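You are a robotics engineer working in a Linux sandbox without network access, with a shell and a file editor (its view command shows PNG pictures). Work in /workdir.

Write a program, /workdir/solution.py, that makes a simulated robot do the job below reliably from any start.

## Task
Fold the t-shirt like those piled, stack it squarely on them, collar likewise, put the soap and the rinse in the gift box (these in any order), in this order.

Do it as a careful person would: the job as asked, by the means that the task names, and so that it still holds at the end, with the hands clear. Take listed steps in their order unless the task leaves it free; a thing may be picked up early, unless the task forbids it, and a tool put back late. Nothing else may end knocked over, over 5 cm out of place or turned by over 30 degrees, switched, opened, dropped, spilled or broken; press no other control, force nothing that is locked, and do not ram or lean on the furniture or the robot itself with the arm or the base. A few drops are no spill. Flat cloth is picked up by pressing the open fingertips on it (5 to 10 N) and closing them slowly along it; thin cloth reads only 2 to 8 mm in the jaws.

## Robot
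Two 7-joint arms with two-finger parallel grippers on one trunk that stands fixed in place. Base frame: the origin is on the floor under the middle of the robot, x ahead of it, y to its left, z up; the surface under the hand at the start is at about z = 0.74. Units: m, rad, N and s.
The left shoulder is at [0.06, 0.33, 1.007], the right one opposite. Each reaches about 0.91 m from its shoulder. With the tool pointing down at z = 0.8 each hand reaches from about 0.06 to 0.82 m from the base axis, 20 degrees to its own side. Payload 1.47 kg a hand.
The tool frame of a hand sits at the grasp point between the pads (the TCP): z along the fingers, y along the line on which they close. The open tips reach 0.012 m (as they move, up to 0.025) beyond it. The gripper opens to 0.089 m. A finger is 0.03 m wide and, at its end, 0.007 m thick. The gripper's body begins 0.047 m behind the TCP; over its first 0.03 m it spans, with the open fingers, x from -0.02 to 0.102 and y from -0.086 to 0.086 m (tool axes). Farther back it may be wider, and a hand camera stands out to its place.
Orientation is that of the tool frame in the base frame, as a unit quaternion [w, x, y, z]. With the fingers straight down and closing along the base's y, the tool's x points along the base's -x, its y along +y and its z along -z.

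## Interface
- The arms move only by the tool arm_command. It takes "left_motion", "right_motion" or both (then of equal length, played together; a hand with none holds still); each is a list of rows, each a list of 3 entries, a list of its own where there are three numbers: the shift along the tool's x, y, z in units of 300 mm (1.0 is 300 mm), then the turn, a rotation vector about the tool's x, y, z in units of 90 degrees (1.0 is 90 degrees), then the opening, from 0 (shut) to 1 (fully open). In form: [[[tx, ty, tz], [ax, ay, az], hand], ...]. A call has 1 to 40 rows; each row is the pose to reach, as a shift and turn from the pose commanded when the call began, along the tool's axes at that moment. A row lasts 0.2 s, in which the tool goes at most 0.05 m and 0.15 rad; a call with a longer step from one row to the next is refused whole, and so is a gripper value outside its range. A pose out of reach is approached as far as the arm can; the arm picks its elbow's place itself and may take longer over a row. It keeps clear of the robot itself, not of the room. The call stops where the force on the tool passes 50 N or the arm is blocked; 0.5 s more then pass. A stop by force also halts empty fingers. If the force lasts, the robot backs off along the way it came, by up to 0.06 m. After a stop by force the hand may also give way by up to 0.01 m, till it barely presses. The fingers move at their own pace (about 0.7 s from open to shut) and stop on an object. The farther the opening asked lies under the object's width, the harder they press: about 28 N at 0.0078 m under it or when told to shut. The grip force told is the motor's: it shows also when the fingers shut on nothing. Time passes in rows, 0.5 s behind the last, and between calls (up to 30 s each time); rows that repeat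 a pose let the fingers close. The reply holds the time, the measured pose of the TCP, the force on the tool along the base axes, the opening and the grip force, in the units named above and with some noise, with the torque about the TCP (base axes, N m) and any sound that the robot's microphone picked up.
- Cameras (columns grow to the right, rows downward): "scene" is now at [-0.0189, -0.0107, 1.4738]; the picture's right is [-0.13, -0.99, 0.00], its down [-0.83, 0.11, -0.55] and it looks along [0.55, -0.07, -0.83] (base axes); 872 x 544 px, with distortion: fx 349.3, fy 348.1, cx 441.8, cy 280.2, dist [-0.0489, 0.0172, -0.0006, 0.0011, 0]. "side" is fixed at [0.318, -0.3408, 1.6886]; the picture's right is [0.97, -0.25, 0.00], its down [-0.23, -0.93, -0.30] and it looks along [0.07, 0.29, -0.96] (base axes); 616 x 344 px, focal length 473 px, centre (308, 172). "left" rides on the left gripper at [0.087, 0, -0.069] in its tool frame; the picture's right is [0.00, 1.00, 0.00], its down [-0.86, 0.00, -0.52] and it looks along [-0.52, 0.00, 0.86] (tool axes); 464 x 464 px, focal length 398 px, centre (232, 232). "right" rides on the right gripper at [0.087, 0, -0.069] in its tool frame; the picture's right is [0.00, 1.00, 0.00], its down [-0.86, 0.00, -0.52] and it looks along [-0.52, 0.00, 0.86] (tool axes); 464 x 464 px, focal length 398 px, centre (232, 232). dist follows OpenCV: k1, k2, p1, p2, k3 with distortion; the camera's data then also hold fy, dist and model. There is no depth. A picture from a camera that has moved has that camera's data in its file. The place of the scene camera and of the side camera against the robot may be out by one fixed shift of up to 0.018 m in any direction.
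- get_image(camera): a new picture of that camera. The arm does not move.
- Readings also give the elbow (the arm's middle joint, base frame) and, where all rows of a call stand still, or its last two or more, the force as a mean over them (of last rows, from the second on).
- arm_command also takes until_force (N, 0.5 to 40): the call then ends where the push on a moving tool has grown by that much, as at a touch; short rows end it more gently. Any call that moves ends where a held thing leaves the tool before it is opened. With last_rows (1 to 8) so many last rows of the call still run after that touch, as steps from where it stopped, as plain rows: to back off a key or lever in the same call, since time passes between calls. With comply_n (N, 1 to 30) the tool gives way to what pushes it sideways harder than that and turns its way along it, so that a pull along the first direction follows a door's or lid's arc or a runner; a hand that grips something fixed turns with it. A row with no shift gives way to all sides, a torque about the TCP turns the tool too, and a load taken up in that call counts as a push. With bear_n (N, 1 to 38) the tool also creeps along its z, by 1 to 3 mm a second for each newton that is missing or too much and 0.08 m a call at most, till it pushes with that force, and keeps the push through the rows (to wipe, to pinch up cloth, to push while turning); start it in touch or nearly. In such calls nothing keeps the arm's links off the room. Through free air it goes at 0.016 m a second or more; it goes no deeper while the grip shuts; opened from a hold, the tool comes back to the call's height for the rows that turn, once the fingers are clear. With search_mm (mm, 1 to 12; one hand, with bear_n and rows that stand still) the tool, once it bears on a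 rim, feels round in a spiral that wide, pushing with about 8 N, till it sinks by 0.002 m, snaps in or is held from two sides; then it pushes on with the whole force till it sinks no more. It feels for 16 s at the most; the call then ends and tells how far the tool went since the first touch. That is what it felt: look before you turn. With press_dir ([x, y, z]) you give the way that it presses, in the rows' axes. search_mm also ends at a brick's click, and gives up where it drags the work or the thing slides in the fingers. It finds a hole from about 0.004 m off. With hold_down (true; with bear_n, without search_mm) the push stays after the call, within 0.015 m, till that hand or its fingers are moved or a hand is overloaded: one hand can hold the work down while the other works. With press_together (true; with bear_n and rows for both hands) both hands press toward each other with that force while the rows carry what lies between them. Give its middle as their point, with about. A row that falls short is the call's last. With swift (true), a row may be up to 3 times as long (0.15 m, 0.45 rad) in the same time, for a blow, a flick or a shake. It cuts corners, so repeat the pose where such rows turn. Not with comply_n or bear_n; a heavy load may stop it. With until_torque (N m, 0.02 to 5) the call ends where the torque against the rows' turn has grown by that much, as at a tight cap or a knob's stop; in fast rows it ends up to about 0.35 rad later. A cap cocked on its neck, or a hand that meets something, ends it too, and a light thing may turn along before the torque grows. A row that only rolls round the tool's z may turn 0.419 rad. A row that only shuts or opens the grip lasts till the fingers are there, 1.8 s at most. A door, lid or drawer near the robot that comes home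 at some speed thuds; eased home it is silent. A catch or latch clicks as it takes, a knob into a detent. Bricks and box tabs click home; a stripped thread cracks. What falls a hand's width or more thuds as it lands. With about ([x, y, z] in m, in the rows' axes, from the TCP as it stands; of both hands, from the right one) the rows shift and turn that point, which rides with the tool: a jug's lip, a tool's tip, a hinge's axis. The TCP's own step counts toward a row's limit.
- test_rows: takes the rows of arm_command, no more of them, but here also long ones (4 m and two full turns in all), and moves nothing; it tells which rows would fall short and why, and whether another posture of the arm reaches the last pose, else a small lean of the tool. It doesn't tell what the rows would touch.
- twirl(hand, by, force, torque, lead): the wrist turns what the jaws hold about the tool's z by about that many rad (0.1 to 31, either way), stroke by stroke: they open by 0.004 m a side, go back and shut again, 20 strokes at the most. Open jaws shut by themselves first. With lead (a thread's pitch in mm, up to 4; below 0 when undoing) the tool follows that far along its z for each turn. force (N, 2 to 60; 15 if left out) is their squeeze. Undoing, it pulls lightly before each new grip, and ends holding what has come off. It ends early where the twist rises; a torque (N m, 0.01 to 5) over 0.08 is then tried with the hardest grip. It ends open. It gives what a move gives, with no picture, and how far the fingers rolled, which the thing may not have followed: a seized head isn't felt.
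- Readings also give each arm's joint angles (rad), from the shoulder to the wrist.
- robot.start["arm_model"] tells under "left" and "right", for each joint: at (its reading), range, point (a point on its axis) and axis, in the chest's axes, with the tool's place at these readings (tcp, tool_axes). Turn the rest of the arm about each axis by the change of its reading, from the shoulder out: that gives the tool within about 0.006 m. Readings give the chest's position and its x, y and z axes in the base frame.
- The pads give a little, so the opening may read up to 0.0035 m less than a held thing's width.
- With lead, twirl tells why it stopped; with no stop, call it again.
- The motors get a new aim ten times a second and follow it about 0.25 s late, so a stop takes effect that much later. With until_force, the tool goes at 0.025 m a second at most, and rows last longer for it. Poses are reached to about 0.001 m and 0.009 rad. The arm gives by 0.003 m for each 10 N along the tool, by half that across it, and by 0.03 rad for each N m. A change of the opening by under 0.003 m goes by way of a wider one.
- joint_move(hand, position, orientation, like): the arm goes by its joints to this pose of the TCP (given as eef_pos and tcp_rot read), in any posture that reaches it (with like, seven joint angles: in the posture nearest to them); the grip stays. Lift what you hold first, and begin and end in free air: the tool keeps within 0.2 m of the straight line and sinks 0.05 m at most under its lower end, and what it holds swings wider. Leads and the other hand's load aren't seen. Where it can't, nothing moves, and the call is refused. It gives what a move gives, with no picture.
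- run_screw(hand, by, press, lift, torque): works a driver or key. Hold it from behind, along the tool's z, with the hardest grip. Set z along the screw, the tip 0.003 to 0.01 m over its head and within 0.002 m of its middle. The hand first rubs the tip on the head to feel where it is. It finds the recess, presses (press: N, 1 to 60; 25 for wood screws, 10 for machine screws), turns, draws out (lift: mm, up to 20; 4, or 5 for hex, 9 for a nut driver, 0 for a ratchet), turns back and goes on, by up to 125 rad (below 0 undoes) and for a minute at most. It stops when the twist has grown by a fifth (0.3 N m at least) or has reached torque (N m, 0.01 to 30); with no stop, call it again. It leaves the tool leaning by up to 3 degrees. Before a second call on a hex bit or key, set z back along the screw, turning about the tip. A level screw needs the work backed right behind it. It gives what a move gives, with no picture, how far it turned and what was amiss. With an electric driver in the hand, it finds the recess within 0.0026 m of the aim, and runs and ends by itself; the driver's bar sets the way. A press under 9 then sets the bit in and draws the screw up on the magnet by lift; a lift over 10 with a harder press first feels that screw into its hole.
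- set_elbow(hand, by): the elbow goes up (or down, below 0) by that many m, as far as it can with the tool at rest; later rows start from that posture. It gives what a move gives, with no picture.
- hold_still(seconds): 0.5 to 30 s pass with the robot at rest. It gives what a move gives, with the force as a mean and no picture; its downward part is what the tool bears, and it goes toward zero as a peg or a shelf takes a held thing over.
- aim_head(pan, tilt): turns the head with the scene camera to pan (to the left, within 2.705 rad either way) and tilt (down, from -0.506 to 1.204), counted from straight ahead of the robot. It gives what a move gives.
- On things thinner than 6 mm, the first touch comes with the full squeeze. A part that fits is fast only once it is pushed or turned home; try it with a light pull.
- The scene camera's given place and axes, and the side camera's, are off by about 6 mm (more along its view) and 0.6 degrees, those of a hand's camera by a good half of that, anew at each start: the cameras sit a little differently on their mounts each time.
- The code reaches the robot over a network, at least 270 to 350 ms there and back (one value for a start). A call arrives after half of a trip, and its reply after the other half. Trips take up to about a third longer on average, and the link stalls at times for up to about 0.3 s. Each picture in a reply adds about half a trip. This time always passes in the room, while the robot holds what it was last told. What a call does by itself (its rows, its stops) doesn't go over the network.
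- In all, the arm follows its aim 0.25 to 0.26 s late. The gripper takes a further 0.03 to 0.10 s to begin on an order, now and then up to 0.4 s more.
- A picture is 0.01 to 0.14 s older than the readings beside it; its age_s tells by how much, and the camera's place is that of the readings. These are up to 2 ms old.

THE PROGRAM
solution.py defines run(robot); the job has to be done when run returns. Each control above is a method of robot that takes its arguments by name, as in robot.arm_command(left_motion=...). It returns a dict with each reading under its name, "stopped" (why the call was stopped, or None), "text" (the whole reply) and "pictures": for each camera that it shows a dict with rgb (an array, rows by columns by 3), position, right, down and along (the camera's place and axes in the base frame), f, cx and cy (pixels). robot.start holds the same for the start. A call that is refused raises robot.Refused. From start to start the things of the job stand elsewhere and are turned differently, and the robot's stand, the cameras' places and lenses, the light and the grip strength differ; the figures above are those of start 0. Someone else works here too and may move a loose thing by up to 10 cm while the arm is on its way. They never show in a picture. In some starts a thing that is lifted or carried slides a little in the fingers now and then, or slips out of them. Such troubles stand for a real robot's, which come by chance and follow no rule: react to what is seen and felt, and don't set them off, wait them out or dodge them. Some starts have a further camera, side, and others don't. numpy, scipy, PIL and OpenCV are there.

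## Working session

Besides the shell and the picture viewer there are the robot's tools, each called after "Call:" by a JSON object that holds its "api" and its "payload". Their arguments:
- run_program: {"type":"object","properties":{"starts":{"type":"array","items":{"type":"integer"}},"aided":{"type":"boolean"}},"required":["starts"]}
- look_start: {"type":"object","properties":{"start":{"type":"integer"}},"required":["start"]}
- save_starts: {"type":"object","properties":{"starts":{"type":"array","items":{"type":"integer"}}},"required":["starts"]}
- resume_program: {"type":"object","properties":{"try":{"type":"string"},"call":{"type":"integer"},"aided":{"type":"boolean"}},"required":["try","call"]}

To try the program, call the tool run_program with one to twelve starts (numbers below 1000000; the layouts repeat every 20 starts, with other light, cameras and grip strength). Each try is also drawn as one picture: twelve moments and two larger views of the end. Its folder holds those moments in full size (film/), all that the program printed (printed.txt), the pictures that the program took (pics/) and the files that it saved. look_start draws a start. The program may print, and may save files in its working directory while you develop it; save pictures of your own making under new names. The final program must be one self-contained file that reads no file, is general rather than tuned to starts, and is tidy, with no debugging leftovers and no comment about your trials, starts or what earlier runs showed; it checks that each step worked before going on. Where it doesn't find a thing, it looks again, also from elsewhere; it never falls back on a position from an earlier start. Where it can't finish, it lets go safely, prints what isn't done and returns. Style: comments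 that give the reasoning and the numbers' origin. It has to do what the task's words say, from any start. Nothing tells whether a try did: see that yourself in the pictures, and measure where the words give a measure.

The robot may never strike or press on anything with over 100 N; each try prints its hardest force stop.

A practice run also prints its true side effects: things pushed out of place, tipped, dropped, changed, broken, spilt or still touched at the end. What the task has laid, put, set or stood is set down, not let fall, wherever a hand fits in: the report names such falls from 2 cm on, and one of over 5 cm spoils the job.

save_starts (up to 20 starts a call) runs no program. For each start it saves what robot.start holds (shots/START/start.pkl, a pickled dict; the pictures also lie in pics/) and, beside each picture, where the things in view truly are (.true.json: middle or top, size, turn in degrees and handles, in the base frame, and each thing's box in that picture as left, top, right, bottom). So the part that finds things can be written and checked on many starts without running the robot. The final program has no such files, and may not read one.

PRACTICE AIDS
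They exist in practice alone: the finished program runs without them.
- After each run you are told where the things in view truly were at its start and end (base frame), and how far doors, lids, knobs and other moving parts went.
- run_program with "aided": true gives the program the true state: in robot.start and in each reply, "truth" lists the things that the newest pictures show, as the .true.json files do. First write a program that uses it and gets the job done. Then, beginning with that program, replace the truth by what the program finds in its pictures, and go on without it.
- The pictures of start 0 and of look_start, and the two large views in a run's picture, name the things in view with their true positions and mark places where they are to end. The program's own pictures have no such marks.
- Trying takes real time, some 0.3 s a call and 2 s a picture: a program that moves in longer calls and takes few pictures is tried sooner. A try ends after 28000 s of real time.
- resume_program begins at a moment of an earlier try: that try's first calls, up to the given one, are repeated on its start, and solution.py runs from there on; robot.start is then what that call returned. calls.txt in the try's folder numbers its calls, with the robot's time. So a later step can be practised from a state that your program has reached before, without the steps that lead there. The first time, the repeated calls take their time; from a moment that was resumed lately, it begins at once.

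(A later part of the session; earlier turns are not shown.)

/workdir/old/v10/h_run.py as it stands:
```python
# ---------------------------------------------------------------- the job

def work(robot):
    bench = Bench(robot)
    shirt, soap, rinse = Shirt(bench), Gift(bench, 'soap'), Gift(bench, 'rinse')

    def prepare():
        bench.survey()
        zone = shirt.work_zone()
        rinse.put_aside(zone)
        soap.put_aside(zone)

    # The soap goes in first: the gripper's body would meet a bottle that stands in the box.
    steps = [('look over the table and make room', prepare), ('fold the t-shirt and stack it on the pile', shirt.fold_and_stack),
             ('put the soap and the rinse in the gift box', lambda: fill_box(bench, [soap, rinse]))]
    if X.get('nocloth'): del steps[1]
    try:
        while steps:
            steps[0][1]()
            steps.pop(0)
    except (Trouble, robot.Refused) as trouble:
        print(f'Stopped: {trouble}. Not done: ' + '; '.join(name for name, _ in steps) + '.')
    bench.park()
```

View /workdir/v/a.png

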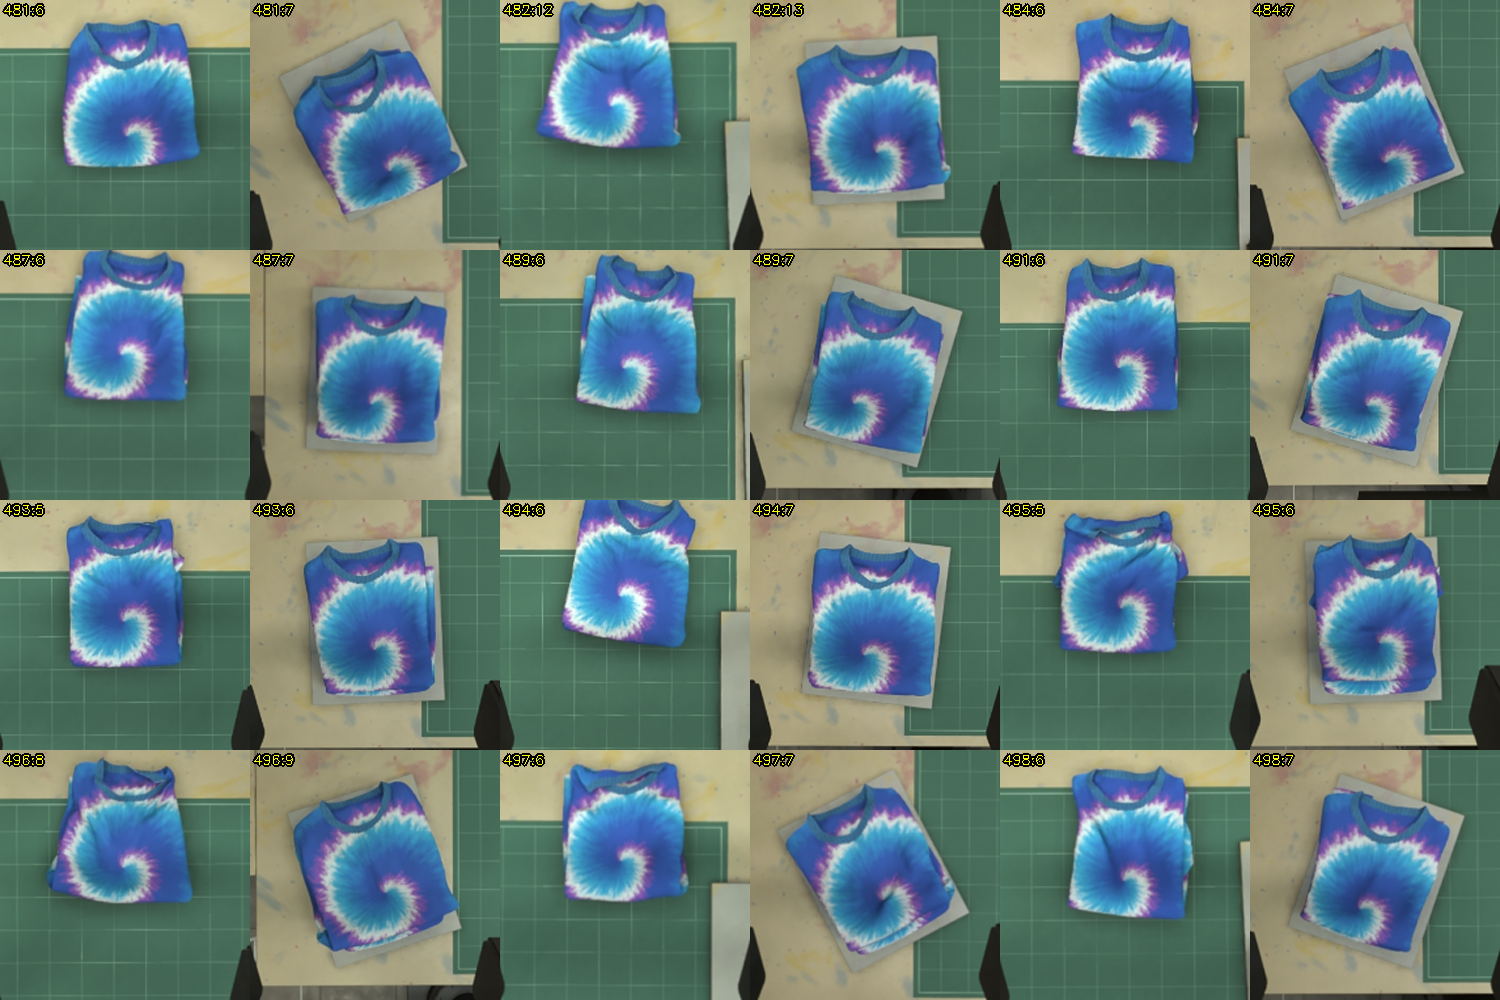

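```bash
cd /workdir; cat src/g_shirt.py
```

```text
# ---------------------------------------------------------------- handling the shirt

# Openings before a pinch: a wider one gathers more cloth, so the thicker the layers, the wider it is.
PINCH_GAP, CARRY_GAP, HALVING_GAP = 0.04, 0.05, 0.056
# Two hands on the packet: each finger (0.03 m wide) stays 0.01 m inside its side.
GRIP_SPACING = 0.136
# The folded shirt is a little lower than a piled one (0.021) where the fingers press on it.
PACKET_HEIGHT = 0.018


class Shirt:
    def __init__(self, bench):
        self.bench, self.arms = bench, bench.arms
        # Where the cloth is expected, where the hands last left it, and the way in which it trailed behind them.
        self.spot, self.last_grips, self.trailing = None, [], None
        # The packet's middle and heading against its print.
        self.print_offset = None
        self.misses = self.hangs_due = 0

    # ---- seeing

    def loose_cloth(self, view):
        """The largest piece of dyed cloth beside the pile, or None. Even in a heap the shirt covers over 0.02 m^2."""
        things = self.bench.things
        mask = view.dyed() & ~view.covered_by(things['pile'], 0.01) & ~view.covered_by(things['rinse'])
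        parts = blobs(opened(mask & (view.grid[..., 0] > self.bench.near_edge - 0.05), 1))
        return parts[0] if parts and view.area(parts[0]) > 0.013 else None

    def look(self, height=HIGH):
        """A view from above with the shirt's outline, taken again until the shirt is well within it."""
        for _ in range(4):
            if self.spot is None:
                view = self.bench.overview(TABLE + 0.02)
                cloth = self.loose_cloth(view)
                self.spot = self.middle() if cloth is None else view.grid[cloth].mean(0)
            view = View(self.bench.look_down(self.spot, height, 'left' if self.spot[1] > -0.2 else 'right'), self.spot)
            cloth = self.loose_cloth(view)
            if cloth is None:
                self.spot, height = None, HIGH
                continue
            view.set_cloth(cloth)
            middle = (view.outline.min(0) + view.outline.max(0)) / 2
            off, self.spot = norm(middle - self.spot), middle
            if off < 0.04 or (off < 0.12 and not (grown(cloth, 2) & ~view.seen).any()):
                return view
        raise Trouble('the t-shirt is not to be seen')

    def on_table(self):
        self.spot = None
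        return self.loose_cloth(self.bench.overview(TABLE + 0.02)) is not None

    def room(self, points):
        """How far points are from the table's edge and the things on it, less the bulge of a finger's links."""
        points = np.asarray(points)
        return np.min([points[..., 0] - self.bench.near_edge + 0.015]
                      + [block.distance(points) - 0.02 for block in self.bench.blocks()], 0)

    def can_grip(self, point, room):
        """Whether a pinch here has this much room, and does not close across the rim of the gifts' board."""
        return self.room(point) > room and abs(self.bench.board.distance(point)) > 0.03

    def best_lie(self):
        """Where the shirt is to be folded: on its front, in the middle of the lane, with the collar toward the robot.

        Folded in half from there it heads like the pile. It is 0.444 m long, and its hem goes no farther out than the
        hands reach. What a lane has over 0.54 m serves to bring it nearer to the middle between the arms."""
        right, left = self.bench.lane
        middle, spare = (left + right) / 2, max((left - right - 0.54) / 2, 0)
        hem = np.clip(self.bench.near_edge + 0.475, 0.72, 0.81)
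        return Pose((hem + HEM_V, middle - np.clip(middle, -spare, spare)), math.pi, BACK)

    def middle(self):
        return np.array([self.bench.near_edge + 0.24, self.best_lie().origin[1]])

    def work_zone(self):
        """The table that the shirt sweeps as it is laid out."""
        return Block(self.best_lie().at((0, -0.04)), 0, (0.58, 0.47), TABLE)

    # ---- gripping

    def deeper(self):
        """After a pinch that missed, the next one goes a little farther in from the cloth's rim."""
        return 0.007 * (self.misses % 3)

    def holding(self, hands):
        """The hands with cloth in them: a single layer reads 0.002 m, the whole packet about 0.01."""
        return [hand for hand in hands if 0.001 < self.arms.gap(hand) < 0.025]

    def pinch(self, way, gap=PINCH_GAP, thick=0.004, force=6):
        """Presses the open fingertips on cloth of this thickness at the way's points and closes them; lets go if that fails."""
        hands = list(way)
        floor = max(goal['p'][2] for goal in way.values()) - (TIP - tip_reach(gap))
        self.misses += 1
        self.bench.park()
        if not self.bench.travel(amended(way, z=floor + LOW_HOVER, gap=gap)):
            return False
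        self.arms.move(each(hands, z=floor + thick + 0.005), until_force=5)
        above = max(self.arms.tip(hand)[2] for hand in hands) - floor
        # A touch much higher up is on something else. Bearing down covers about 0.005 m a row.
        if above < thick + 0.03:
            press = {**each(hands), 'rows': 2 + math.ceil(max(above, 0) / 0.005)}
            if self.arms.move(press, each(hands, gap=0), bear_n=force) and self.holding(hands) == hands:
                self.misses = 0
                return True
        self.let_go(hands, gap)
        return False

    def haul(self, *ways, **options):
        """Moves with the cloth in hand; after a stop that left all grips whole, goes on from the nearest way."""
        hands = [hand for hand in HANDS if hand in ways[0]]
        if not self.arms.move(*ways, **options) and self.holding(hands) == hands:
            nearest = np.argmin([self.distance_to(way) for way in ways])
            if not self.arms.move(*ways[nearest:], **options):
                return False
        return self.holding(hands) == hands

    def distance_to(self, way):
        return sum(norm(way[hand]['p'] - self.arms.tip(hand)) for hand in HANDS if hand in way)

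    def let_go(self, hands, gap=PINCH_GAP):
        self.arms.move(each(hands, gap=gap), each(hands, by=[0, 0, 0.035]))

    def sweep_off(self, way):
        """Lets go of a rim and leaves for the way's goals, outward first: that smooths the cloth instead of plucking it up."""
        outward = {h: dict(by=xyz(0.6 * (goal['p'] - self.arms.tip(h)), 0.004), lean=goal['lean']) for h, goal in way.items()}
        self.arms.move(each(way, gap=0.028), outward, way)

    def give_up_hold(self, hands):
        """After a slip or a snag: lets the cloth that is still held down toward the middle of the free table."""
        held = self.holding(hands)
        if held:
            self.bench.park([hand for hand in hands if hand not in held])
            shift = self.middle() - np.mean([self.arms.tip(hand)[:2] for hand in held], 0)
            self.arms.move(each(held, by=xyz(shift / 2, 0)),
                           {hand: dict(p=xyz(self.arms.tip(hand)[:2] + shift, TABLE + 0.04)) for hand in held})
        self.let_go(held or hands)
        self.spot, self.trailing, self.last_grips = None, None, []

    # ---- spreading

    def hanging_tracks(self, grips, closings, slack, span, goal, path, square):
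        """Both hands' Stops for hang_and_lay: the pinch, four on the way up, and the rest of the path."""
        middle, line, apart = grips.mean(0), heading(grips[1] - grips[0]), norm(grips[1] - grips[0])
        turn, tracks = wrap(goal - line), []
        for side, grip, start in zip((-0.5, 0.5), grips, closings):
            end = start + turn + (wrap(line + math.pi / 2 - start, math.pi) if square else 0)
            track = [Stop(xyz(grip, TABLE + 0.002), start, pinch=True, gap=PINCH_GAP), Stop(xyz(grip, TABLE + 0.1), start)]
            # The hands rise before they have turned far, so that the cloth does not sweep the table.
            for s, rise in ((0.3, 0.6), (0.65, 0.95), (1, 1)):
                place = middle + s * (path[0][:2] - middle) + side * (apart + s * (slack - apart)) * along(line + s * turn)
                track.append(Stop(xyz(place, TABLE + rise * (path[0][2] - TABLE)), start + s * (end - start)))
            tracks.append(track + [Stop(point + xyz(side * span * along(goal), 0), end) for point in path[1:]])
        return tracks

    def hang_and_lay(self, grips, closings, span, layouts, square=False):
        """Picks the cloth up at two points, pulls it taut (to the span at most) and lays it out; None if out of reach.

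        A layout is (heading of the line from the first grip to the second, path of their middle, extra cost). The path
        begins where the cloth hangs and ends where the hands have left it. If square, the jaws turn square to that line."""
        grips = np.array(grips)
        slack, best = min(norm(grips[1] - grips[0]), span - 0.03), (IMPOSSIBLE,)
        for goal, path, extra in sorted(layouts, key=lambda layout: layout[2]):
            if extra <= best[0]:
                cost, ways, hands = plan(self.hanging_tracks(grips, closings, slack, span, goal, path, square), self.bench.blocks())
                best = cheapest([best, (cost + extra, ways, hands, goal, path)])
        if best[0] >= IMPOSSIBLE:
            return None
        _, ways, hands, goal, path = best
        self.last_grips, self.trailing = list(grips), None
        if not self.pinch(ways[0]):
            return False
        outward = dict(zip(hands, (xyz(-along(goal), 0), xyz(along(goal), 0))))
        if self.haul(*ways[1:5]):
            self.arms.move({hand: dict(by=outward[hand] * (span + 0.02 - slack) / 2) for hand in hands}, until_force=2)
            # The hands stop a little late, so they give 0.008 m back.
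            reached = min((self.arms.tip(hands[1]) - self.arms.tip(hands[0])) @ outward[hands[1]] - 0.008, span)
            rest = [{h: {**way[h], 'p': way[h]['p'] + outward[h] * (reached - span) / 2} for h in hands} for way in ways[5:]]
            if len(self.holding(hands)) == 2 and self.haul(*rest[:-1]):
                self.last_grips, self.trailing = [self.arms.tip(hand)[:2] for hand in hands], unit((path[0] - path[-1])[:2])
                self.spot = path[-2][:2] + 0.18 * self.trailing
                self.sweep_off(rest[-1])
                return True
        self.give_up_hold(hands)
        return False

    def crosswise(self, path, extras):
        """Layouts across the lane. The path holds (y from the middle, height); extras maps (heading, side) to a cost."""
        limit, path = np.ptp(self.bench.lane) / 2 - 0.035, path + ((path[-1][0], 0.045),)
        return [(goal, [xyz(self.middle() + [ahead, side * min(y, limit)], TABLE + z) for y, z in path], extra + 10 * abs(ahead))
                for (goal, side), extra in extras.items() for ahead in (0, -0.025, 0.05)]

    def tips(self, view):
        """Grips half a finger's width inside the cloth's corners that a hand can get at: (point, closing line, bluntness)."""
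        grips = [(point + (0.015 + self.deeper()) * inward, heading(left_of(inward)), blunt)
                 for point, inward, blunt in sharp_tips(view)]
        return [grip for grip in grips if self.can_grip(grip[0], 0.025)]

    def shake_out(self, view):
        """Hangs the shirt by two of its corners and lays it across the lane, to bring the hem to light."""
        def merit(pair):
            (a, _, blunt_a), (b, _, blunt_b) = pair
            if not self.last_grips:
                return norm(a - b) - 0.5 * (blunt_a + blunt_b)
            # Once the shirt is drawn out, neighbouring corners open it; opposite ones only make a rope of it.
            sideways = (view.outline - a) @ left_of(unit(b - a))
            again = all(norm(np.array(self.last_grips) - point).min() < 0.06 for point in (a, b))
            return min(norm(a - b), 0.3) - 0.5 * (blunt_a + blunt_b) - 1.5 * min(sideways.max(), -sideways.min()) - 0.15 * again

        # Two grippers side by side need 0.11 m. The hands come down more slowly than they advance, which draws the cloth out.
        pairs = [pair for pair in itertools.combinations(self.tips(view), 2) if norm(pair[0][0] - pair[1][0]) > 0.11]
        layouts = self.crosswise(((-0.18, 0.33), (-0.1, 0.29), (0.18, 0.12), (0.15, 0.012)),
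                                 dict.fromkeys(itertools.product((0, math.pi), (-1, 1)), 0))
        for pair in sorted(pairs, key=merit, reverse=True)[:4]:
            grips, closings, _ = zip(*pair)
            if self.hang_and_lay(grips, closings, 2 * HALF_WIDTH, layouts) is not None:
                return
        self.draw_out(view)

    def draw_out(self, view):
        """Hangs the shirt by one point: the corner that hung lowest last time, else the sharpest, else where there is room."""
        tail = np.zeros(2) if self.trailing is None else self.trailing
        tips = sorted(self.tips(view), key=lambda tip: 0.2 * tip[2] - tip[0] @ tail)
        inner = view.grid[opened(view.cloth, 4)]
        for point, closing, _ in tips[:3] + [(inner[np.argmax(self.room(inner))], closing, 0) for closing in (0, math.pi / 2)]:
            if self.hang_from(xyz(point, TABLE + 0.002), closing):
                return
        raise Trouble('the t-shirt is out of reach')

    def hang_from(self, grip, closing):
        """Lifts the shirt by one point, jerks it open and draws it out aslant over the lane; False if out of reach.

        From a corner it hangs down by its diagonal, about 0.52 m."""
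        near, far, options = self.bench.near_edge + 0.03, min(self.bench.near_edge + 0.53, 0.79), []
        for side in (-0.1, 0.1):
            start, end = np.array([near, self.middle()[1] - side]), np.array([far, self.middle()[1] + side])
            path = (((grip[:2] + start) / 2, 0.35), (start, 0.56), (start, 0.5), (end, max(0.52 - norm(end - start), 0.04)), (end, 0.015))
            track = [Stop(grip, closing, pinch=True, gap=PINCH_GAP)] + [Stop(xyz(xy, TABLE + z), closing) for xy, z in path]
            options.append(plan([track], self.bench.blocks()) + (start, end))
        cost, ways, hands, start, end = cheapest(options)
        if cost >= IMPOSSIBLE:
            return False
        if self.pinch(ways[0], thick=0.015):
            jerks = [{**amended(ways[2], by=[0, 0, drop]), 'step': 0.12} for drop in (-0.12, 0, -0.12, 0)]
            if self.haul(*ways[1:3]) and self.arms.move(*jerks, swift=True) and self.haul(*ways[3:]):
                self.let_go(hands)
                self.spot, self.trailing, self.last_grips = (start + end) / 2, unit(start - end), []
                self.hangs_due = max(self.hangs_due - 1, 0)
            else:
                self.give_up_hold(hands)
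        return True

    def lay_by_hem(self, corners):
        """Hangs the shirt by the ends of its hem close to the robot and draws it out over the table, front down.

        One finger goes beside the hem, so that the cloth hangs from its very rim and may trail either way. The path
        starts a shirt's length up and back; the grips, 0.022 m in from the corners, are 0.285 m apart when taut."""
< truncated lines 257-290 >
...ngle)) < 0.3 and np.abs(off).max() < 0.055
                and body.at((0, COLLAR_V))[0] > self.bench.near_edge - 0.02
                and all(self.sleeve_grip(view, body, side, 0.19 - 0.02 * hem_lays) for side in (-1, 1)))

    def spread(self):
        """Works on the shirt until it is ready to be folded; returns the view and the pose."""
        hem_lays = 0
        for _ in range(20):
            view = self.look()
            body = BODY.find(view)
            if self.ready(view, body, hem_lays):
                return view, body
            corners = self.open_hem(view, body)
            laid = self.lay_by_hem(corners) if corners and self.misses < 3 else None
            if laid is not None:
                hem_lays, self.trailing, self.hangs_due = hem_lays + laid, None, 0
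                continue
            # A rope stays one between two hands. What hangs lowest from one hand is a true corner, so two such hangs undo it.
            if self.last_grips and rectangle(view.outline, TABLE).size[1] < 0.18:
                self.hangs_due = 2
            (self.draw_out if self.hangs_due else self.shake_out)(view)
        raise Trouble('the t-shirt would not lie flat')

    # ---- folding

    @staticmethod
    def fold_track(edge, end, land, gap):
        """The Stops that take the cloth's rim at edge, with one finger 0.006 m beside it, and lay it on the point end.

        There the cloth lies land high. The hand is tilted so that the finger beside the cloth reaches the table."""
        way, inset = unit(end - edge), gap / 2 - 0.006
        travel = max(norm(end - edge) - 2 * inset - 0.002, 0.045)
        start, closing = edge + inset * way, heading(way)
        track = [Stop(xyz(start, TABLE + 0.002), closing, pinch=True, gap=gap, tilt=0.045)]
        for angle in np.linspace(0, math.pi, 6)[1:]:
            # An arc flatter than a half circle keeps the cloth slack, so that the part on the table is not dragged.
            s = ((1 - math.cos(angle)) / 2 + angle / math.pi) / 2
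            height = 0.004 + land * s + 0.39 * math.sin(angle) * travel
            track.append(Stop(xyz(start + s * travel * way, TABLE + height), closing))
        return track + [Stop(track[-1].point + xyz(0.04 * way, 0.033), closing, gap=0.028)]

    def fold_over(self, choices, gap, thick, force):
        """Makes the cheapest of the folds (tracks, extra cost); the caller looks at what came of it."""
        best = (IMPOSSIBLE, None, None)
        for tracks, extra in sorted(choices, key=lambda choice: choice[1]):
            if extra < best[0]:
                cost, ways, hands = plan(tracks, self.bench.blocks())
                best = cheapest([best, (cost + extra, ways, hands)])
        _, ways, hands = best
        if not (ways and self.pinch(ways[0], gap, thick, force)):
            return
        if self.haul(*ways[1:-1]):
            self.sweep_off(ways[-1])
        else:
            # After a slip the other hand goes to the nearer end of its arc.
            self.arms.move(min(amended(ways[0], z=TABLE + 0.012), ways[-2], key=self.distance_to))
            self.let_go(hands)

    def rim_grip(self, view, pose, side, beyond, best, shifts):
        """A grip (u, v) near v = best where one side of the shirt reaches beyond a line, or None.

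        Where the rim lies too near to the box or the pile, the grip moves along it or in from it."""
        rims = [(extent(view, pose, 0, best + shift)[int(side > 0)], shift) for shift in shifts]
        places = np.array([place for _, place in sorted((2 * inside + abs(shift) - 2 * side * u, (u - side * inside, best + shift))
                                                        for u, shift in rims for inside in np.arange(0, 0.08, 0.005))])
        free = places[(side * places[:, 0] > beyond) & (self.room(pose.at(places - [side * 0.014, 0])) > 0.03)]
        return tuple(free[0]) if len(free) else None

    def sleeve_grip(self, view, pose, side, beyond):
        """A grip just below the point of the sleeve, which lies at v = 0.068 when flat."""
        uv = pose.uv(view.outline)
        point = uv[np.argmax(np.where(np.abs(uv[:, 1] - 0.06) < 0.08, side * uv[:, 0], -np.inf))]
        return self.rim_grip(view, pose, side, beyond, np.clip(point[1] - 0.012, 0.02, 0.10), np.arange(-0.06, 0.061, 0.006))

    def fold_side(self, view, pose, side, crease):
        """Folds one side in at u = side * crease, by the sleeve and near the hem, and again what still stands out by much."""
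        def track(rim):
            return self.fold_track(pose.at(rim), pose.at((2 * side * crease - rim[0], rim[1])), 0.008, gap)

        # A flap under 0.022 m is narrower than what a pinch gathers.
        for turn, margin in enumerate((0.022, 0.022, 0.03, 0.04, 0.04)):
            uv, gap = pose.uv(view.outline), PINCH_GAP + 2 * self.deeper()
            low = uv[hem_end(uv, side), 1] + 0.022
            # The hem's end is at the limit of reach, so grips farther up are on offer at a cost.
            hems = [(rim, 40 * up) for up in (0, 0.025, 0.05, 0.075)
                    for rim in [self.rim_grip(view, pose, side, crease + margin, low + up, np.arange(0, 0.025, 0.006))] if rim]
            sleeve = self.sleeve_grip(view, pose, side, crease + margin)
            # Where both hands do not fit, the hem goes first, since that leaves the sleeve lying flat for its own grip.
            choices = [([track(hem)], (30 if turn else 15) + extra) for hem, extra in hems]
            if sleeve:
                choices += [([track(sleeve)], 20)] + [([track(hem), track(sleeve)], extra) for hem, extra in hems]
            if not choices:
                break
            self.fold_over(choices, gap, 0.004, 6)
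            view = self.look()
        return view

    def fold_half(self, view, pose):
        """Lays the collar end on the hem end, which turns the front up; less far where the arms would fall short."""
        for _ in range(4):
            across = np.median([extent(view, pose, 0, v) for v in (0.04, 0.08, 0.11)], 0)
            # The stiff collar (0.1 m wide) slips from a pinch, so the hands grip beside it.
            middle, best = across.mean(), np.clip(np.ptp(across) - 0.045, 0.124, 0.15)
            target = np.median([extent(view, pose, 0, v).mean() for v in (-0.2, -0.16, -0.12)])
            hem, neck = extent(view, pose, 1, middle, 0.07)
            # Midway between the folded and the open length.
            if neck - hem < 0.32:
                break
            # The top layer gets the length of the piled shirts, or more if the hem would show otherwise.
            mirror, gap, choices = min(2 * (neck - FOLDED[0]), hem + neck), HALVING_GAP + 2 * self.deeper(), []
            for short, spacing in itertools.product((0, 0.015, 0.03, 0.05), (best, GRIP_SPACING)):
                shoulders = [(middle + u, extent(view, pose, 1, middle + u, 0.003)[1]) for u in (-spacing / 2, spacing / 2)]
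                choices.append(([self.fold_track(pose.at((u, v)), pose.at((u - middle + target, mirror - v + short)), 0.014, gap)
                                 for u, v in shoulders], 150 * short + 1.5 * (spacing != best)))
            self.fold_over(choices, gap, 0.009, 8)
            self.spot = pose.at((0, -0.13))
            view = self.look(0.5)
        return view

    def fold(self, leeway):
        """Folds the sides in and the shirt in half; returns the packet, or None if it is not like the piled shirts."""
        def first_crease():
            return -np.median([extent(view, pose, 0, v)[0] for v in (-0.2, -0.12, -0.04, 0.04, 0.1)])

        view, pose = self.spread()
        half = FOLDED[1] / 2
        view = self.fold_side(view, pose, -1, half)
        # The fold may have dragged the shirt; its open half tells where it lies now.
        shifted = OPEN_HALF.refine(view, pose)
        if shifted.misfit < 0.25:
            pose = shifted
        # The second crease makes up for the error of the first. Its sleeve may reach out past that one, and goes in again.
        view = self.fold_side(view, pose, 1, np.clip(FOLDED[1] - first_crease(), half - 0.015, half + 0.005))
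        view = self.fold_side(view, pose, -1, max(first_crease(), half - 0.005))
        return self.packet(self.fold_half(view, pose), leeway)

    def packet(self, view, leeway):
        """The folded shirt as a Block headed toward its collar, if it is like the piled shirts.

        That is: their face, their size to within an eighth of their length, nothing hanging out, the print square."""
        face, outline = STOCK.find(view, (FRONT,)), rectangle(view.outline, TABLE + PACKET_HEIGHT)
        angle = face.angle + wrap(outline.angle - face.angle, math.pi / 2) / 2
        local = Pose(outline.centre, angle, FRONT)
        across = np.median([extent(view, local, 0, v) for v in np.linspace(-0.08, 0.06, 6)], 0)
        ends = np.array([np.median([extent(view, local, 1, u)[0] for u in (-0.05, 0, 0.05)]), extent(view, local, 1, 0, 0.07)[1]])
        packet = Block(local.at((across.mean(), ends.mean())), angle, (np.ptp(ends), np.ptp(across)), outline.top)
        middle, skew = self.print_offset = face.uv(packet.centre), packet.angle - face.angle
        flaws = (face.misfit / 0.3, *np.abs(packet.size - FOLDED) / 0.028, packet.distance(view.outline).max() / 0.025,
                 abs(middle[0]) / 0.025, abs(skew) / 0.1)
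        return packet if max(flaws) < leeway else None

    # ---- stacking

    def plan_carry(self, packet, angle, beyond, short):
        """The hands' ways with the packet, to lie at this heading and so much short of the pile's middle.

        It hangs down so far beyond the pile's far edge before it is drawn back over it."""
        pile, base, inset = self.bench.things['pile'], packet.top - PACKET_HEIGHT, CARRY_GAP / 2 - 0.007
        hang, turn = packet.size[0] - 2 * inset, wrap(angle - packet.angle)
        grip = packet.centre - along(packet.angle) * (packet.size[0] / 2 - inset)
        # The cloth that the pinch gathered spreads out again, 0.008 m less than it lay before.
        goal = pile.centre - along(angle) * (packet.size[0] / 2 - 2 * inset + short - 0.008)
        # Up and down the hands follow arcs about the collar end, as (along, up) in units of the hanging length.
        rise = [xyz(grip + along(packet.angle) * hang * d, base + 0.002 + hang * h) for d, h in ((0, 0), (0.08, 0.3), (0.35, 0.8))]
        out = hang - 0.008 + beyond
        flight = [xyz(xy, pile.top + hang + 0.045)
                  for xy in np.linspace(grip + 0.6 * hang * along(packet.angle), goal + out * along(angle), 3)]
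        arc = (((out / hang, 0.8), (0.65, 0.65), (0.25, 0.3), (0.08, 0.08)) if beyond else
               ((0.9, 0.97), (0.6, 0.78), (0.25, 0.42), (0.06, 0.1)))
        fall = [xyz(goal + along(angle) * hang * d, pile.top + 0.02 + hang * h) for d, h in (*arc, (0, 0.02), (-0.09, 0.17))]
        headings = packet.angle + turn * np.array([0, 0, 0, 0, 0.5] + [1] * 7)
        tracks = [[Stop(point + xyz(side * GRIP_SPACING * left_of(along(a)), 0), a) for point, a in zip(rise + flight + fall, headings)]
                  for side in (0.5, -0.5)]
        for track in tracks:
            # The tilt lifts the finger that is on the packet by about half its height.
            track[0] = Stop(track[0].point, packet.angle, pinch=True, gap=CARRY_GAP, tilt=0.2)
        return plan(tracks, self.bench.blocks())

    def stack(self, packet):
        """Lifts the packet by the ends of its fold, which keeps it shut and flat, and draws it onto the pile.

        Where the far hand would fall short, the packet is let down directly, or else a little askew or short."""
        best = (IMPOSSIBLE, None, None)
        for (beyond, short, extra), skew in itertools.product(((0.03, 0, 0), (0, 0, 4), (0, 0.012, 9)), (0, -0.06, 0.06, -0.12, 0.12)):
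            extra += 600 * skew ** 2
            if extra < best[0]:
                cost, ways, hands = self.plan_carry(packet, self.bench.things['pile'].angle + skew, beyond, short)
                best = cheapest([best, (cost + extra, ways, hands)])
        _, ways, hands = best
        if not (ways and self.pinch(ways[0], CARRY_GAP, PACKET_HEIGHT)):
            return False
        if self.haul(*ways[1:6]) and self.haul(*ways[6:-1], step=0.03):
            # The fold is lowered until it bears, but not pressed: the piled shirts slide easily on their board.
            if min(self.arms.force(hand)[2] for hand in hands) < 1.5:
                self.arms.move(each(hands, by=[0, 0, -0.012]), step=0.002, until_force=1.5)
            self.arms.move(each(hands, gap=0.03), each(hands, by=[0, 0, 0.008]), ways[-1], step=0.02)
            return True
        self.give_up_hold(hands)
        return False

    def packet_on_pile(self, packet, leeway):
        """The packet as it lies on the pile, if it is still in shape. It has no outline there, so its print tells the place."""
        pile = self.bench.things['pile']
        z = pile.top + PACKET_HEIGHT - 0.005
        view = View(self.bench.look_down(pile.centre, 0.45, z=z), pile.centre, z=z)
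        if not view.dyed().any():
            return None
        view.set_cloth(blobs(view.dyed())[0])
        face, (middle, skew) = STOCK.find(view, (FRONT,)), self.print_offset
        laid = Block(face.at(middle), face.angle + skew, packet.size, pile.top + PACKET_HEIGHT)
        stray = np.minimum(pile.distance(view.outline), laid.distance(view.outline)).max()
        return laid if max(face.misfit / 0.3, stray / 0.025) < leeway else None

    def stack_squarely(self, packet, leeway):
        """Stacks the packet, from the table or from where it lies askew, until it is within 0.03 m and 0.2 rad of the pile."""
        pile = self.bench.locate_pile()
        for lenience in (1, 1.25, 1.5):
            laid = self.stack(packet) or packet.top > pile.top
            if self.on_table():
                packet = self.packet(self.look(0.5), leeway)
            else:
                packet = self.packet_on_pile(packet, leeway) if laid else None
                if packet and max(norm(packet.centre - pile.centre) / 0.03, abs(wrap(packet.angle - pile.angle)) / 0.2) < lenience:
                    return True
            if packet is None:
                break
        return False

    def fold_and_stack(self):
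        """A fold or a stack that fails its check is shaken open and done again, with a milder check each time."""
        for leeway in (1, 1.25, 1.5, 2):
            if leeway > 1:
                pile, self.trailing, self.hangs_due = self.bench.things['pile'], None, 2
                if not self.on_table():
                    self.hang_from(xyz(pile.centre + 0.07 * pile.axes[0], pile.top), pile.angle)
            packet = self.fold(leeway)
            if packet and self.stack_squarely(packet, leeway):
                return
        raise Trouble('the t-shirt would not come to lie folded on the pile')
```

```bash
cd /workdir; ls runs/026_start482 | head; cut -c1-170 runs/026_start482/printed.txt | tail -40
```

```text
calls.txt
film
film.png
log.txt
pics
printed.txt
solution.py
view00.pkl
view00.png
view01.pkl
```

```bash
cd /workdir; cut -c1-170 runs/026_start496/printed.txt | tail -24; cat src/h_run.py
```

```text
# ---------------------------------------------------------------- the job

def run(robot):
    bench = Bench(robot)
    shirt, soap, rinse = Shirt(bench), Gift(bench, 'soap'), Gift(bench, 'rinse')

    def make_room():
        box, berth = bench.things['gift box'], box_berth(bench)
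        bench.lane = bench.lane_beside(berth)
        for gift in (rinse, soap):
            gift.put_aside(shirt.work_zone(), *([] if berth is box else [berth]))
        if berth is not box:
            # The shirt is laid out in whatever lane this leaves.
            bench.box_home = box.centre
            move_box(bench, berth.centre)
            bench.lane = bench.lane_beside(bench.things['gift box'])

    def pack():
        if bench.box_home is not None and move_box(bench, bench.box_home):
            bench.box_home = None
        # The soap goes in first: the gripper's body would meet a bottle that stands in the box.
        fill_box(bench, [soap, rinse])

    steps = [('look over the table', bench.survey), ('make room for the t-shirt', make_room),
             ('fold the t-shirt and stack it on the pile', shirt.fold_and_stack),
             ('put the soap and the rinse in the gift box', pack)]
    try:
        while steps:
            steps[0][1]()
            steps.pop(0)
    except Exception as trouble:
        print(f'Stopped: {trouble}.')
    try:
        bench.arms.let_go_safely()
        bench.park()
    except (Trouble, robot.Refused) as trouble:
        print(f'The hands are not parked: {trouble}.')
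    undone = [name for name, _ in steps] + ['put the gift box back in its place'] * (bench.box_home is not None)
    if undone:
        print('Not done: ' + '; '.join(undone) + '.')
```

```bash
cd /workdir; cat src/f_gifts.py
```

```text
# ---------------------------------------------------------------- the soap, the rinse and their box

# The flat shirt is 0.324 m wide at the body and 0.42 to 0.5 m over the sleeves, as these curl or not. Below the first
# width there is no room to grip the sleeves; the second is enough.
NARROW_LANE, WIDE_LANE = 0.42, 0.465
# A push well above the force reading's noise of about 1 N, and too light to harm anything.
TOUCH = 2.5


class Gift:
    """The soap or the rinse, handled by one hand."""

    def __init__(self, bench, name):
        self.bench, self.arms, self.name = bench, bench.arms, name
        # For the present hold: the size across and along the closing line, and the tips' height over its underside.
        self.hand = self.size = self.foot = None
        self.attempts = 0

    def held(self):
        return self.size[1] - 0.008 < self.arms.gap(self.hand) < self.size[1] + 0.006

    def move(self, **goal):
        return self.arms.move({self.hand: goal}, step=0.03)

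    def feel_down(self, near, lowest):
        """Lowers the hand until it touches, and tells the height reached. From near on it creeps, since stops come late."""
        self.arms.move({self.hand: dict(z=near), 'step': 0.005}, {self.hand: dict(z=lowest), 'step': 0.0015}, until_force=TOUCH)
        return self.arms.tip(self.hand)[2]

    def withdraw(self, gap):
        self.move(gap=gap)
        self.move(z=TABLE + 0.14)

    def best_hold(self, thing, height):
        """The way to the thing, the opening, and the thing's size across and along the closing line.

        The narrow side and a wide opening are best; it takes less where a neighbour leaves the fingers no room."""
        others, holds = self.bench.blocks(self.name), [(thing.angle + math.pi / 2, thing.size, 0)]
        if self.name == 'soap':
            holds.append((thing.angle, thing.size[::-1], 0.6))
        elif thing.size[0] == thing.size[1]:
            holds = [(closing, thing.size, 0) for closing in np.arange(8) * math.pi / 8]
        options = []
        for (closing, size, extra), (slack, risk) in itertools.product(holds, ((0.022, 0), (0.013, 0.3))):
            gap = size[1] + slack
            cost, ways, _ = plan([[Stop(xyz(thing.centre, height), closing, pinch=True, gap=gap)]], others, (self.hand,))
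            # A finger is 0.03 m wide and 0.007 m thick.
            fingers = Block(thing.centre, closing, (gap + 0.014, 0.03), height).corners()
            rim = np.vstack([np.linspace(*fingers[:2], 3), np.linspace(*fingers[2:], 3)])
            room = min(block.distance(rim).min() for block in others)
            options.append((cost + extra + risk + 100 * max(0.012 - room, 0), ways[0], gap, size))
        return cheapest(options)[1:]

    def pick(self):
        """Grips the thing where it was last located, and tells whether it is in the hand."""
        thing = self.bench.things[self.name]
        self.hand, tall = self.bench.hand_for(thing.centre), thing.top > TABLE + 0.06
        # What stands is gripped at its middle; that keeps its top under the gripper's body.
        self.foot = 0.028 if tall else 0.004
        way, gap, self.size = self.best_hold(thing, TABLE + self.foot)
        self.bench.approach(amended(way, z=TABLE + 0.13, gap=gap))
        # Someone may have moved it while the hand was on its way.
        again = FINDERS[self.name](self.bench.picture(self.hand), thing.centre, 0.08)
        if again is None or norm(again.centre - thing.centre) > 0.014:
            return False
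        self.move(z=thing.top + 0.008)
        # What lies is gripped just above its support, be it the table or the board; the tips reach farther as they shut.
        low = self.feel_down(TABLE + self.foot, TABLE + self.foot) if tall else self.feel_down(TABLE + 0.012, TABLE - 0.008)
        if low < thing.top - 0.012:
            self.move(z=low + (0 if tall else TIP - tip_reach(gap) + self.foot))
            self.move(gap=0)
            if self.held():
                return True
        self.withdraw(gap)
        return False

    def carry(self, xy, closing):
        """Takes the thing over xy without tilting it, as low as what is on the way allows, so that a slip does no harm."""
        start, others = self.arms.state[self.hand].copy(), self.bench.blocks(self.name)
        path = np.linspace(start[:2], xy, 20)
        z = max([TABLE + 0.02] + [block.top for block in others if block.distance(path).min() < 0.055]) + 0.018 + self.foot
        goal = xyz(xy, TABLE + 0.01 + self.foot)

        def lean(yaw):
            return norm(start[4:6]) * along(heading(start[4:6]) + yaw - start[3])

        def cost(yaw):
            return twist(self.hand, goal, yaw) + strain(self.hand, goal, yaw, lean(yaw)[None], self.size[1], others)[1][0]

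        yaws = np.linspace(start[3], min(closing + math.pi * np.arange(-3.5, 5), key=cost), 6)
        arrived = self.arms.move(*[{self.hand: dict(p=xyz(place, z), yaw=yaw, lean=lean(yaw))}
                                   for place, yaw in zip(np.linspace(start[:2], xy, 6), yaws)], step=0.03)
        self.bench.things[self.name].centre = self.arms.tip(self.hand)[:2]
        return arrived and self.held()

    def set_down(self, ground, fussy=False):
        """Lowers the thing until it bears, and lets go; if fussy, not where it bears on a rim or on the other gift."""
        rest, start = ground + self.foot, self.arms.tip(self.hand)[2]
        if self.held() and self.feel_down(rest + 0.008, rest - 0.025) > rest + 0.016 and fussy and self.held():
            self.move(z=start)
            return False
        self.withdraw(self.size[1] + 0.01)
        return True

    def free_place(self, *zones):
        """A spot of bare table near the gift box that is out of the zones, within easy reach and roomy for the hand."""
        view, things = self.bench.beside_box, self.bench.things
        bare = closed(opened(bare_table(view), 2), 5) & (view.grid[..., 1] > self.bench.right_edge)
        room = cv2.distanceTransform(np.pad(bare, 1).astype(np.uint8), cv2.DIST_L2, 5)[1:-1:4, 1:-1:4].ravel() * view.res
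        spots = view.grid[::4, ::4].reshape(-1, 2)
        reach = norm(spots - SHOULDER[self.bench.hand_for(view.centre)][:2])
        # Next to the other gift the whole gripper, 0.086 m to a side, must fit; next to the rest the open fingers.
        other = things['rinse' if self.name == 'soap' else 'soap']
        flaws = ([5 * (0.05 - room), np.abs(reach - 0.47) - 0.18, (0.11 - other.distance(spots)) / 2]
                 + [0.065 - block.distance(spots) for block in self.bench.blocks(self.name) + list(zones)])
        return spots[np.argmin(norm(spots - things['gift box'].centre) + 15 * np.maximum(flaws, 0).sum(0))]

    def put_down_at(self, spot):
        if self.held():
            self.carry(spot, self.arms.state[self.hand][3] + math.pi / 2)
        self.set_down(TABLE)

    def put_aside(self, *zones):
        """Takes the thing out of the zones that the shirt and the box will sweep, unless no spot is any better."""
        for _ in range(8):
            spot = self.free_place(*zones)
            here, there = np.min([zone.distance([self.bench.things[self.name].centre, spot]) for zone in zones], 0)
            if here > min(0.03, there - 0.02):
                return
            if self.pick():
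                self.put_down_at(spot)
            self.bench.locate(self.name)
        raise Trouble(f'the {self.name} would not get out of the way')

    def place_in(self, box):
        """The place and closing line in the box that leave most room round the thing and the opening fingers."""
        length, width = self.size
        rim = np.array([(a * length / 2, b * width / 2) for a in (-1, 0, 1) for b in (-1, 1)]
                       + [(a * 0.015, b * (width / 2 + 0.014)) for a in (-1, 0, 1) for b in (-1, 1)])
        inside = [block for block in self.bench.blocks(self.name, 'gift box') if box.distance(block.centre) < 0]
        offsets = np.array(list(itertools.product(np.arange(-0.05, 0.051, 0.002), repeat=2)))
        options = []
        for turn in (math.pi / 2, 0):
            ev = along(box.angle + turn)
            points = (box.centre + offsets @ box.axes)[:, None] + rim @ np.array([ev, left_of(ev)])
            room = np.min([-box.distance(points) - BOX_WALL] + [block.distance(points) for block in inside], 0).min(1)
            # The first thing goes toward a corner, to leave the other half free. It takes the side away from the mat,
            # since a box that overhangs its board would tip and slide under a load at the other end.
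            merit = room if inside else np.minimum(room, 0.009) - offsets @ np.copysign([0.1, 0.03], box.axes[:, 1])
            options.append((-merit.max(), offsets[merit.argmax()], box.angle + turn + math.pi / 2))
        _, offset, closing = cheapest(options)
        return box.centre + offset @ box.axes, closing

    def box_stays(self, box):
        """Whether the brown that the hand's camera sees past the fingers still lies within the box's outline."""
        view = View(self.bench.picture(self.hand), box.centre, 0.2, RIM)
        brown = opened(cardboard(view), 3)
        return brown.sum() > 200 and view.covered_by(box, 0.008)[brown].mean() > 0.93

    def packed(self):
        """Whether the thing was last seen within the box's walls, allowing 0.008 m for the camera's error."""
        return self.bench.things['gift box'].distance(self.bench.things[self.name].corners(-0.008)).max() < -BOX_WALL

    def pack(self):
        """Tries once to put the thing in the gift box; if the box has moved or is in the way, it goes beside it."""
        box, spot = self.bench.things['gift box'], self.free_place()
        self.attempts += 1
        if self.pick() and not (self.carry(*self.place_in(box)) and self.box_stays(box) and self.set_down(BOX_FLOOR, True)):
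            self.put_down_at(spot)


def box_berth(bench):
    """Where the gift box is to stand during the folding: in its place, or as near to it as leaves the shirt a lane."""
    box = bench.things['gift box']
    if np.ptp(bench.lane_beside(box)) > NARROW_LANE:
        return box
    options = [(math.inf, box)]
    for shift in itertools.product(np.arange(-0.2, 0.21, 0.01), np.arange(-0.25, -0.02, 0.01)):
        moved = Block(box.centre + shift, box.angle, box.size, box.top)
        room = [min(moved.distance(block.corners()).min(), block.distance(moved.corners()).min()) for block in bench.blocks(*FINDERS)]
        if min(room) > 0.02 and (moved.corners() - 0.02 > (bench.near_edge, bench.right_edge)).all():
            options.append((norm(shift) + 5 * max(WIDE_LANE - np.ptp(bench.lane_beside(moved)), 0), moved))
    return cheapest(options)[1]


def carry_box(bench, box, goal):
    """Carries the empty gift box by the middle of one wall, and sets it down by touch."""
    arms, others, options = bench.arms, bench.blocks('gift box'), []
    for axis, side in itertools.product((0, 1), (-1, 1)):
        wall = box.centre + side * box.axes[axis] * (box.size[axis] - BOX_WALL) / 2
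        track = [Stop(xyz(xy, TABLE + 0.022), heading(box.axes[axis]), pinch=True, gap=0.03)
                 for xy in (wall, wall + goal - box.centre)]
        cost, ways, hands = plan([track], others)
        room = min(block.distance(stop.point) for block in others for stop in track)
        # A long wall is nearer to the box's middle, so the box sags less.
        options.append((cost + 100 * max(0.04 - room, 0) + (axis == 0), ways[0], hands[0]))
    _, way, hand = cheapest(options)
    path = np.linspace(box.centre, goal, 8)
    lift = max([0.02] + [block.top - TABLE + 0.015 for block in others if block.distance(path).min() < box.size[0] / 2 + 0.01])
    bench.approach(amended(way, z=TABLE + 0.13, gap=0.03))
    arms.move({hand: dict(z=RIM + 0.012)})
    if arms.move(way, step=0.005, until_force=4) and arms.move({hand: dict(gap=0)}):
        arms.move({hand: dict(by=[0, 0, lift])}, {hand: dict(by=xyz(goal - box.centre, 0))}, step=0.02)
        arms.move({hand: dict(z=TABLE + 0.035)}, {hand: dict(z=TABLE + 0.008), 'step': 0.002}, step=0.005, until_force=TOUCH)
    arms.move({hand: dict(gap=0.02)})
    arms.move({hand: dict(z=TABLE + 0.14)})


def move_box(bench, goal):
    """Moves the gift box until a new picture shows it at the goal, and tells whether that came about."""
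    for attempts_left in range(4, -1, -1):
        box = bench.locate('gift box')
        if norm(goal - box.centre) < 0.015:
            return True
        if attempts_left:
            carry_box(bench, box, goal)
    return False


def fill_box(bench, gifts):
    """Packs the gifts in turn until new pictures show them all in the box; one that failed twice lets the other go first."""
    for attempts_left in range(10, -1, -1):
        for name in FINDERS:
            bench.locate(name)
        missing = [gift for gift in gifts if not gift.packed()]
        if not missing:
            return
        if attempts_left:
            min(missing, key=lambda gift: gift.attempts // 2).pack()
    raise Trouble(' and '.join('the ' + gift.name for gift in missing) + ' would not go into the gift box')
```

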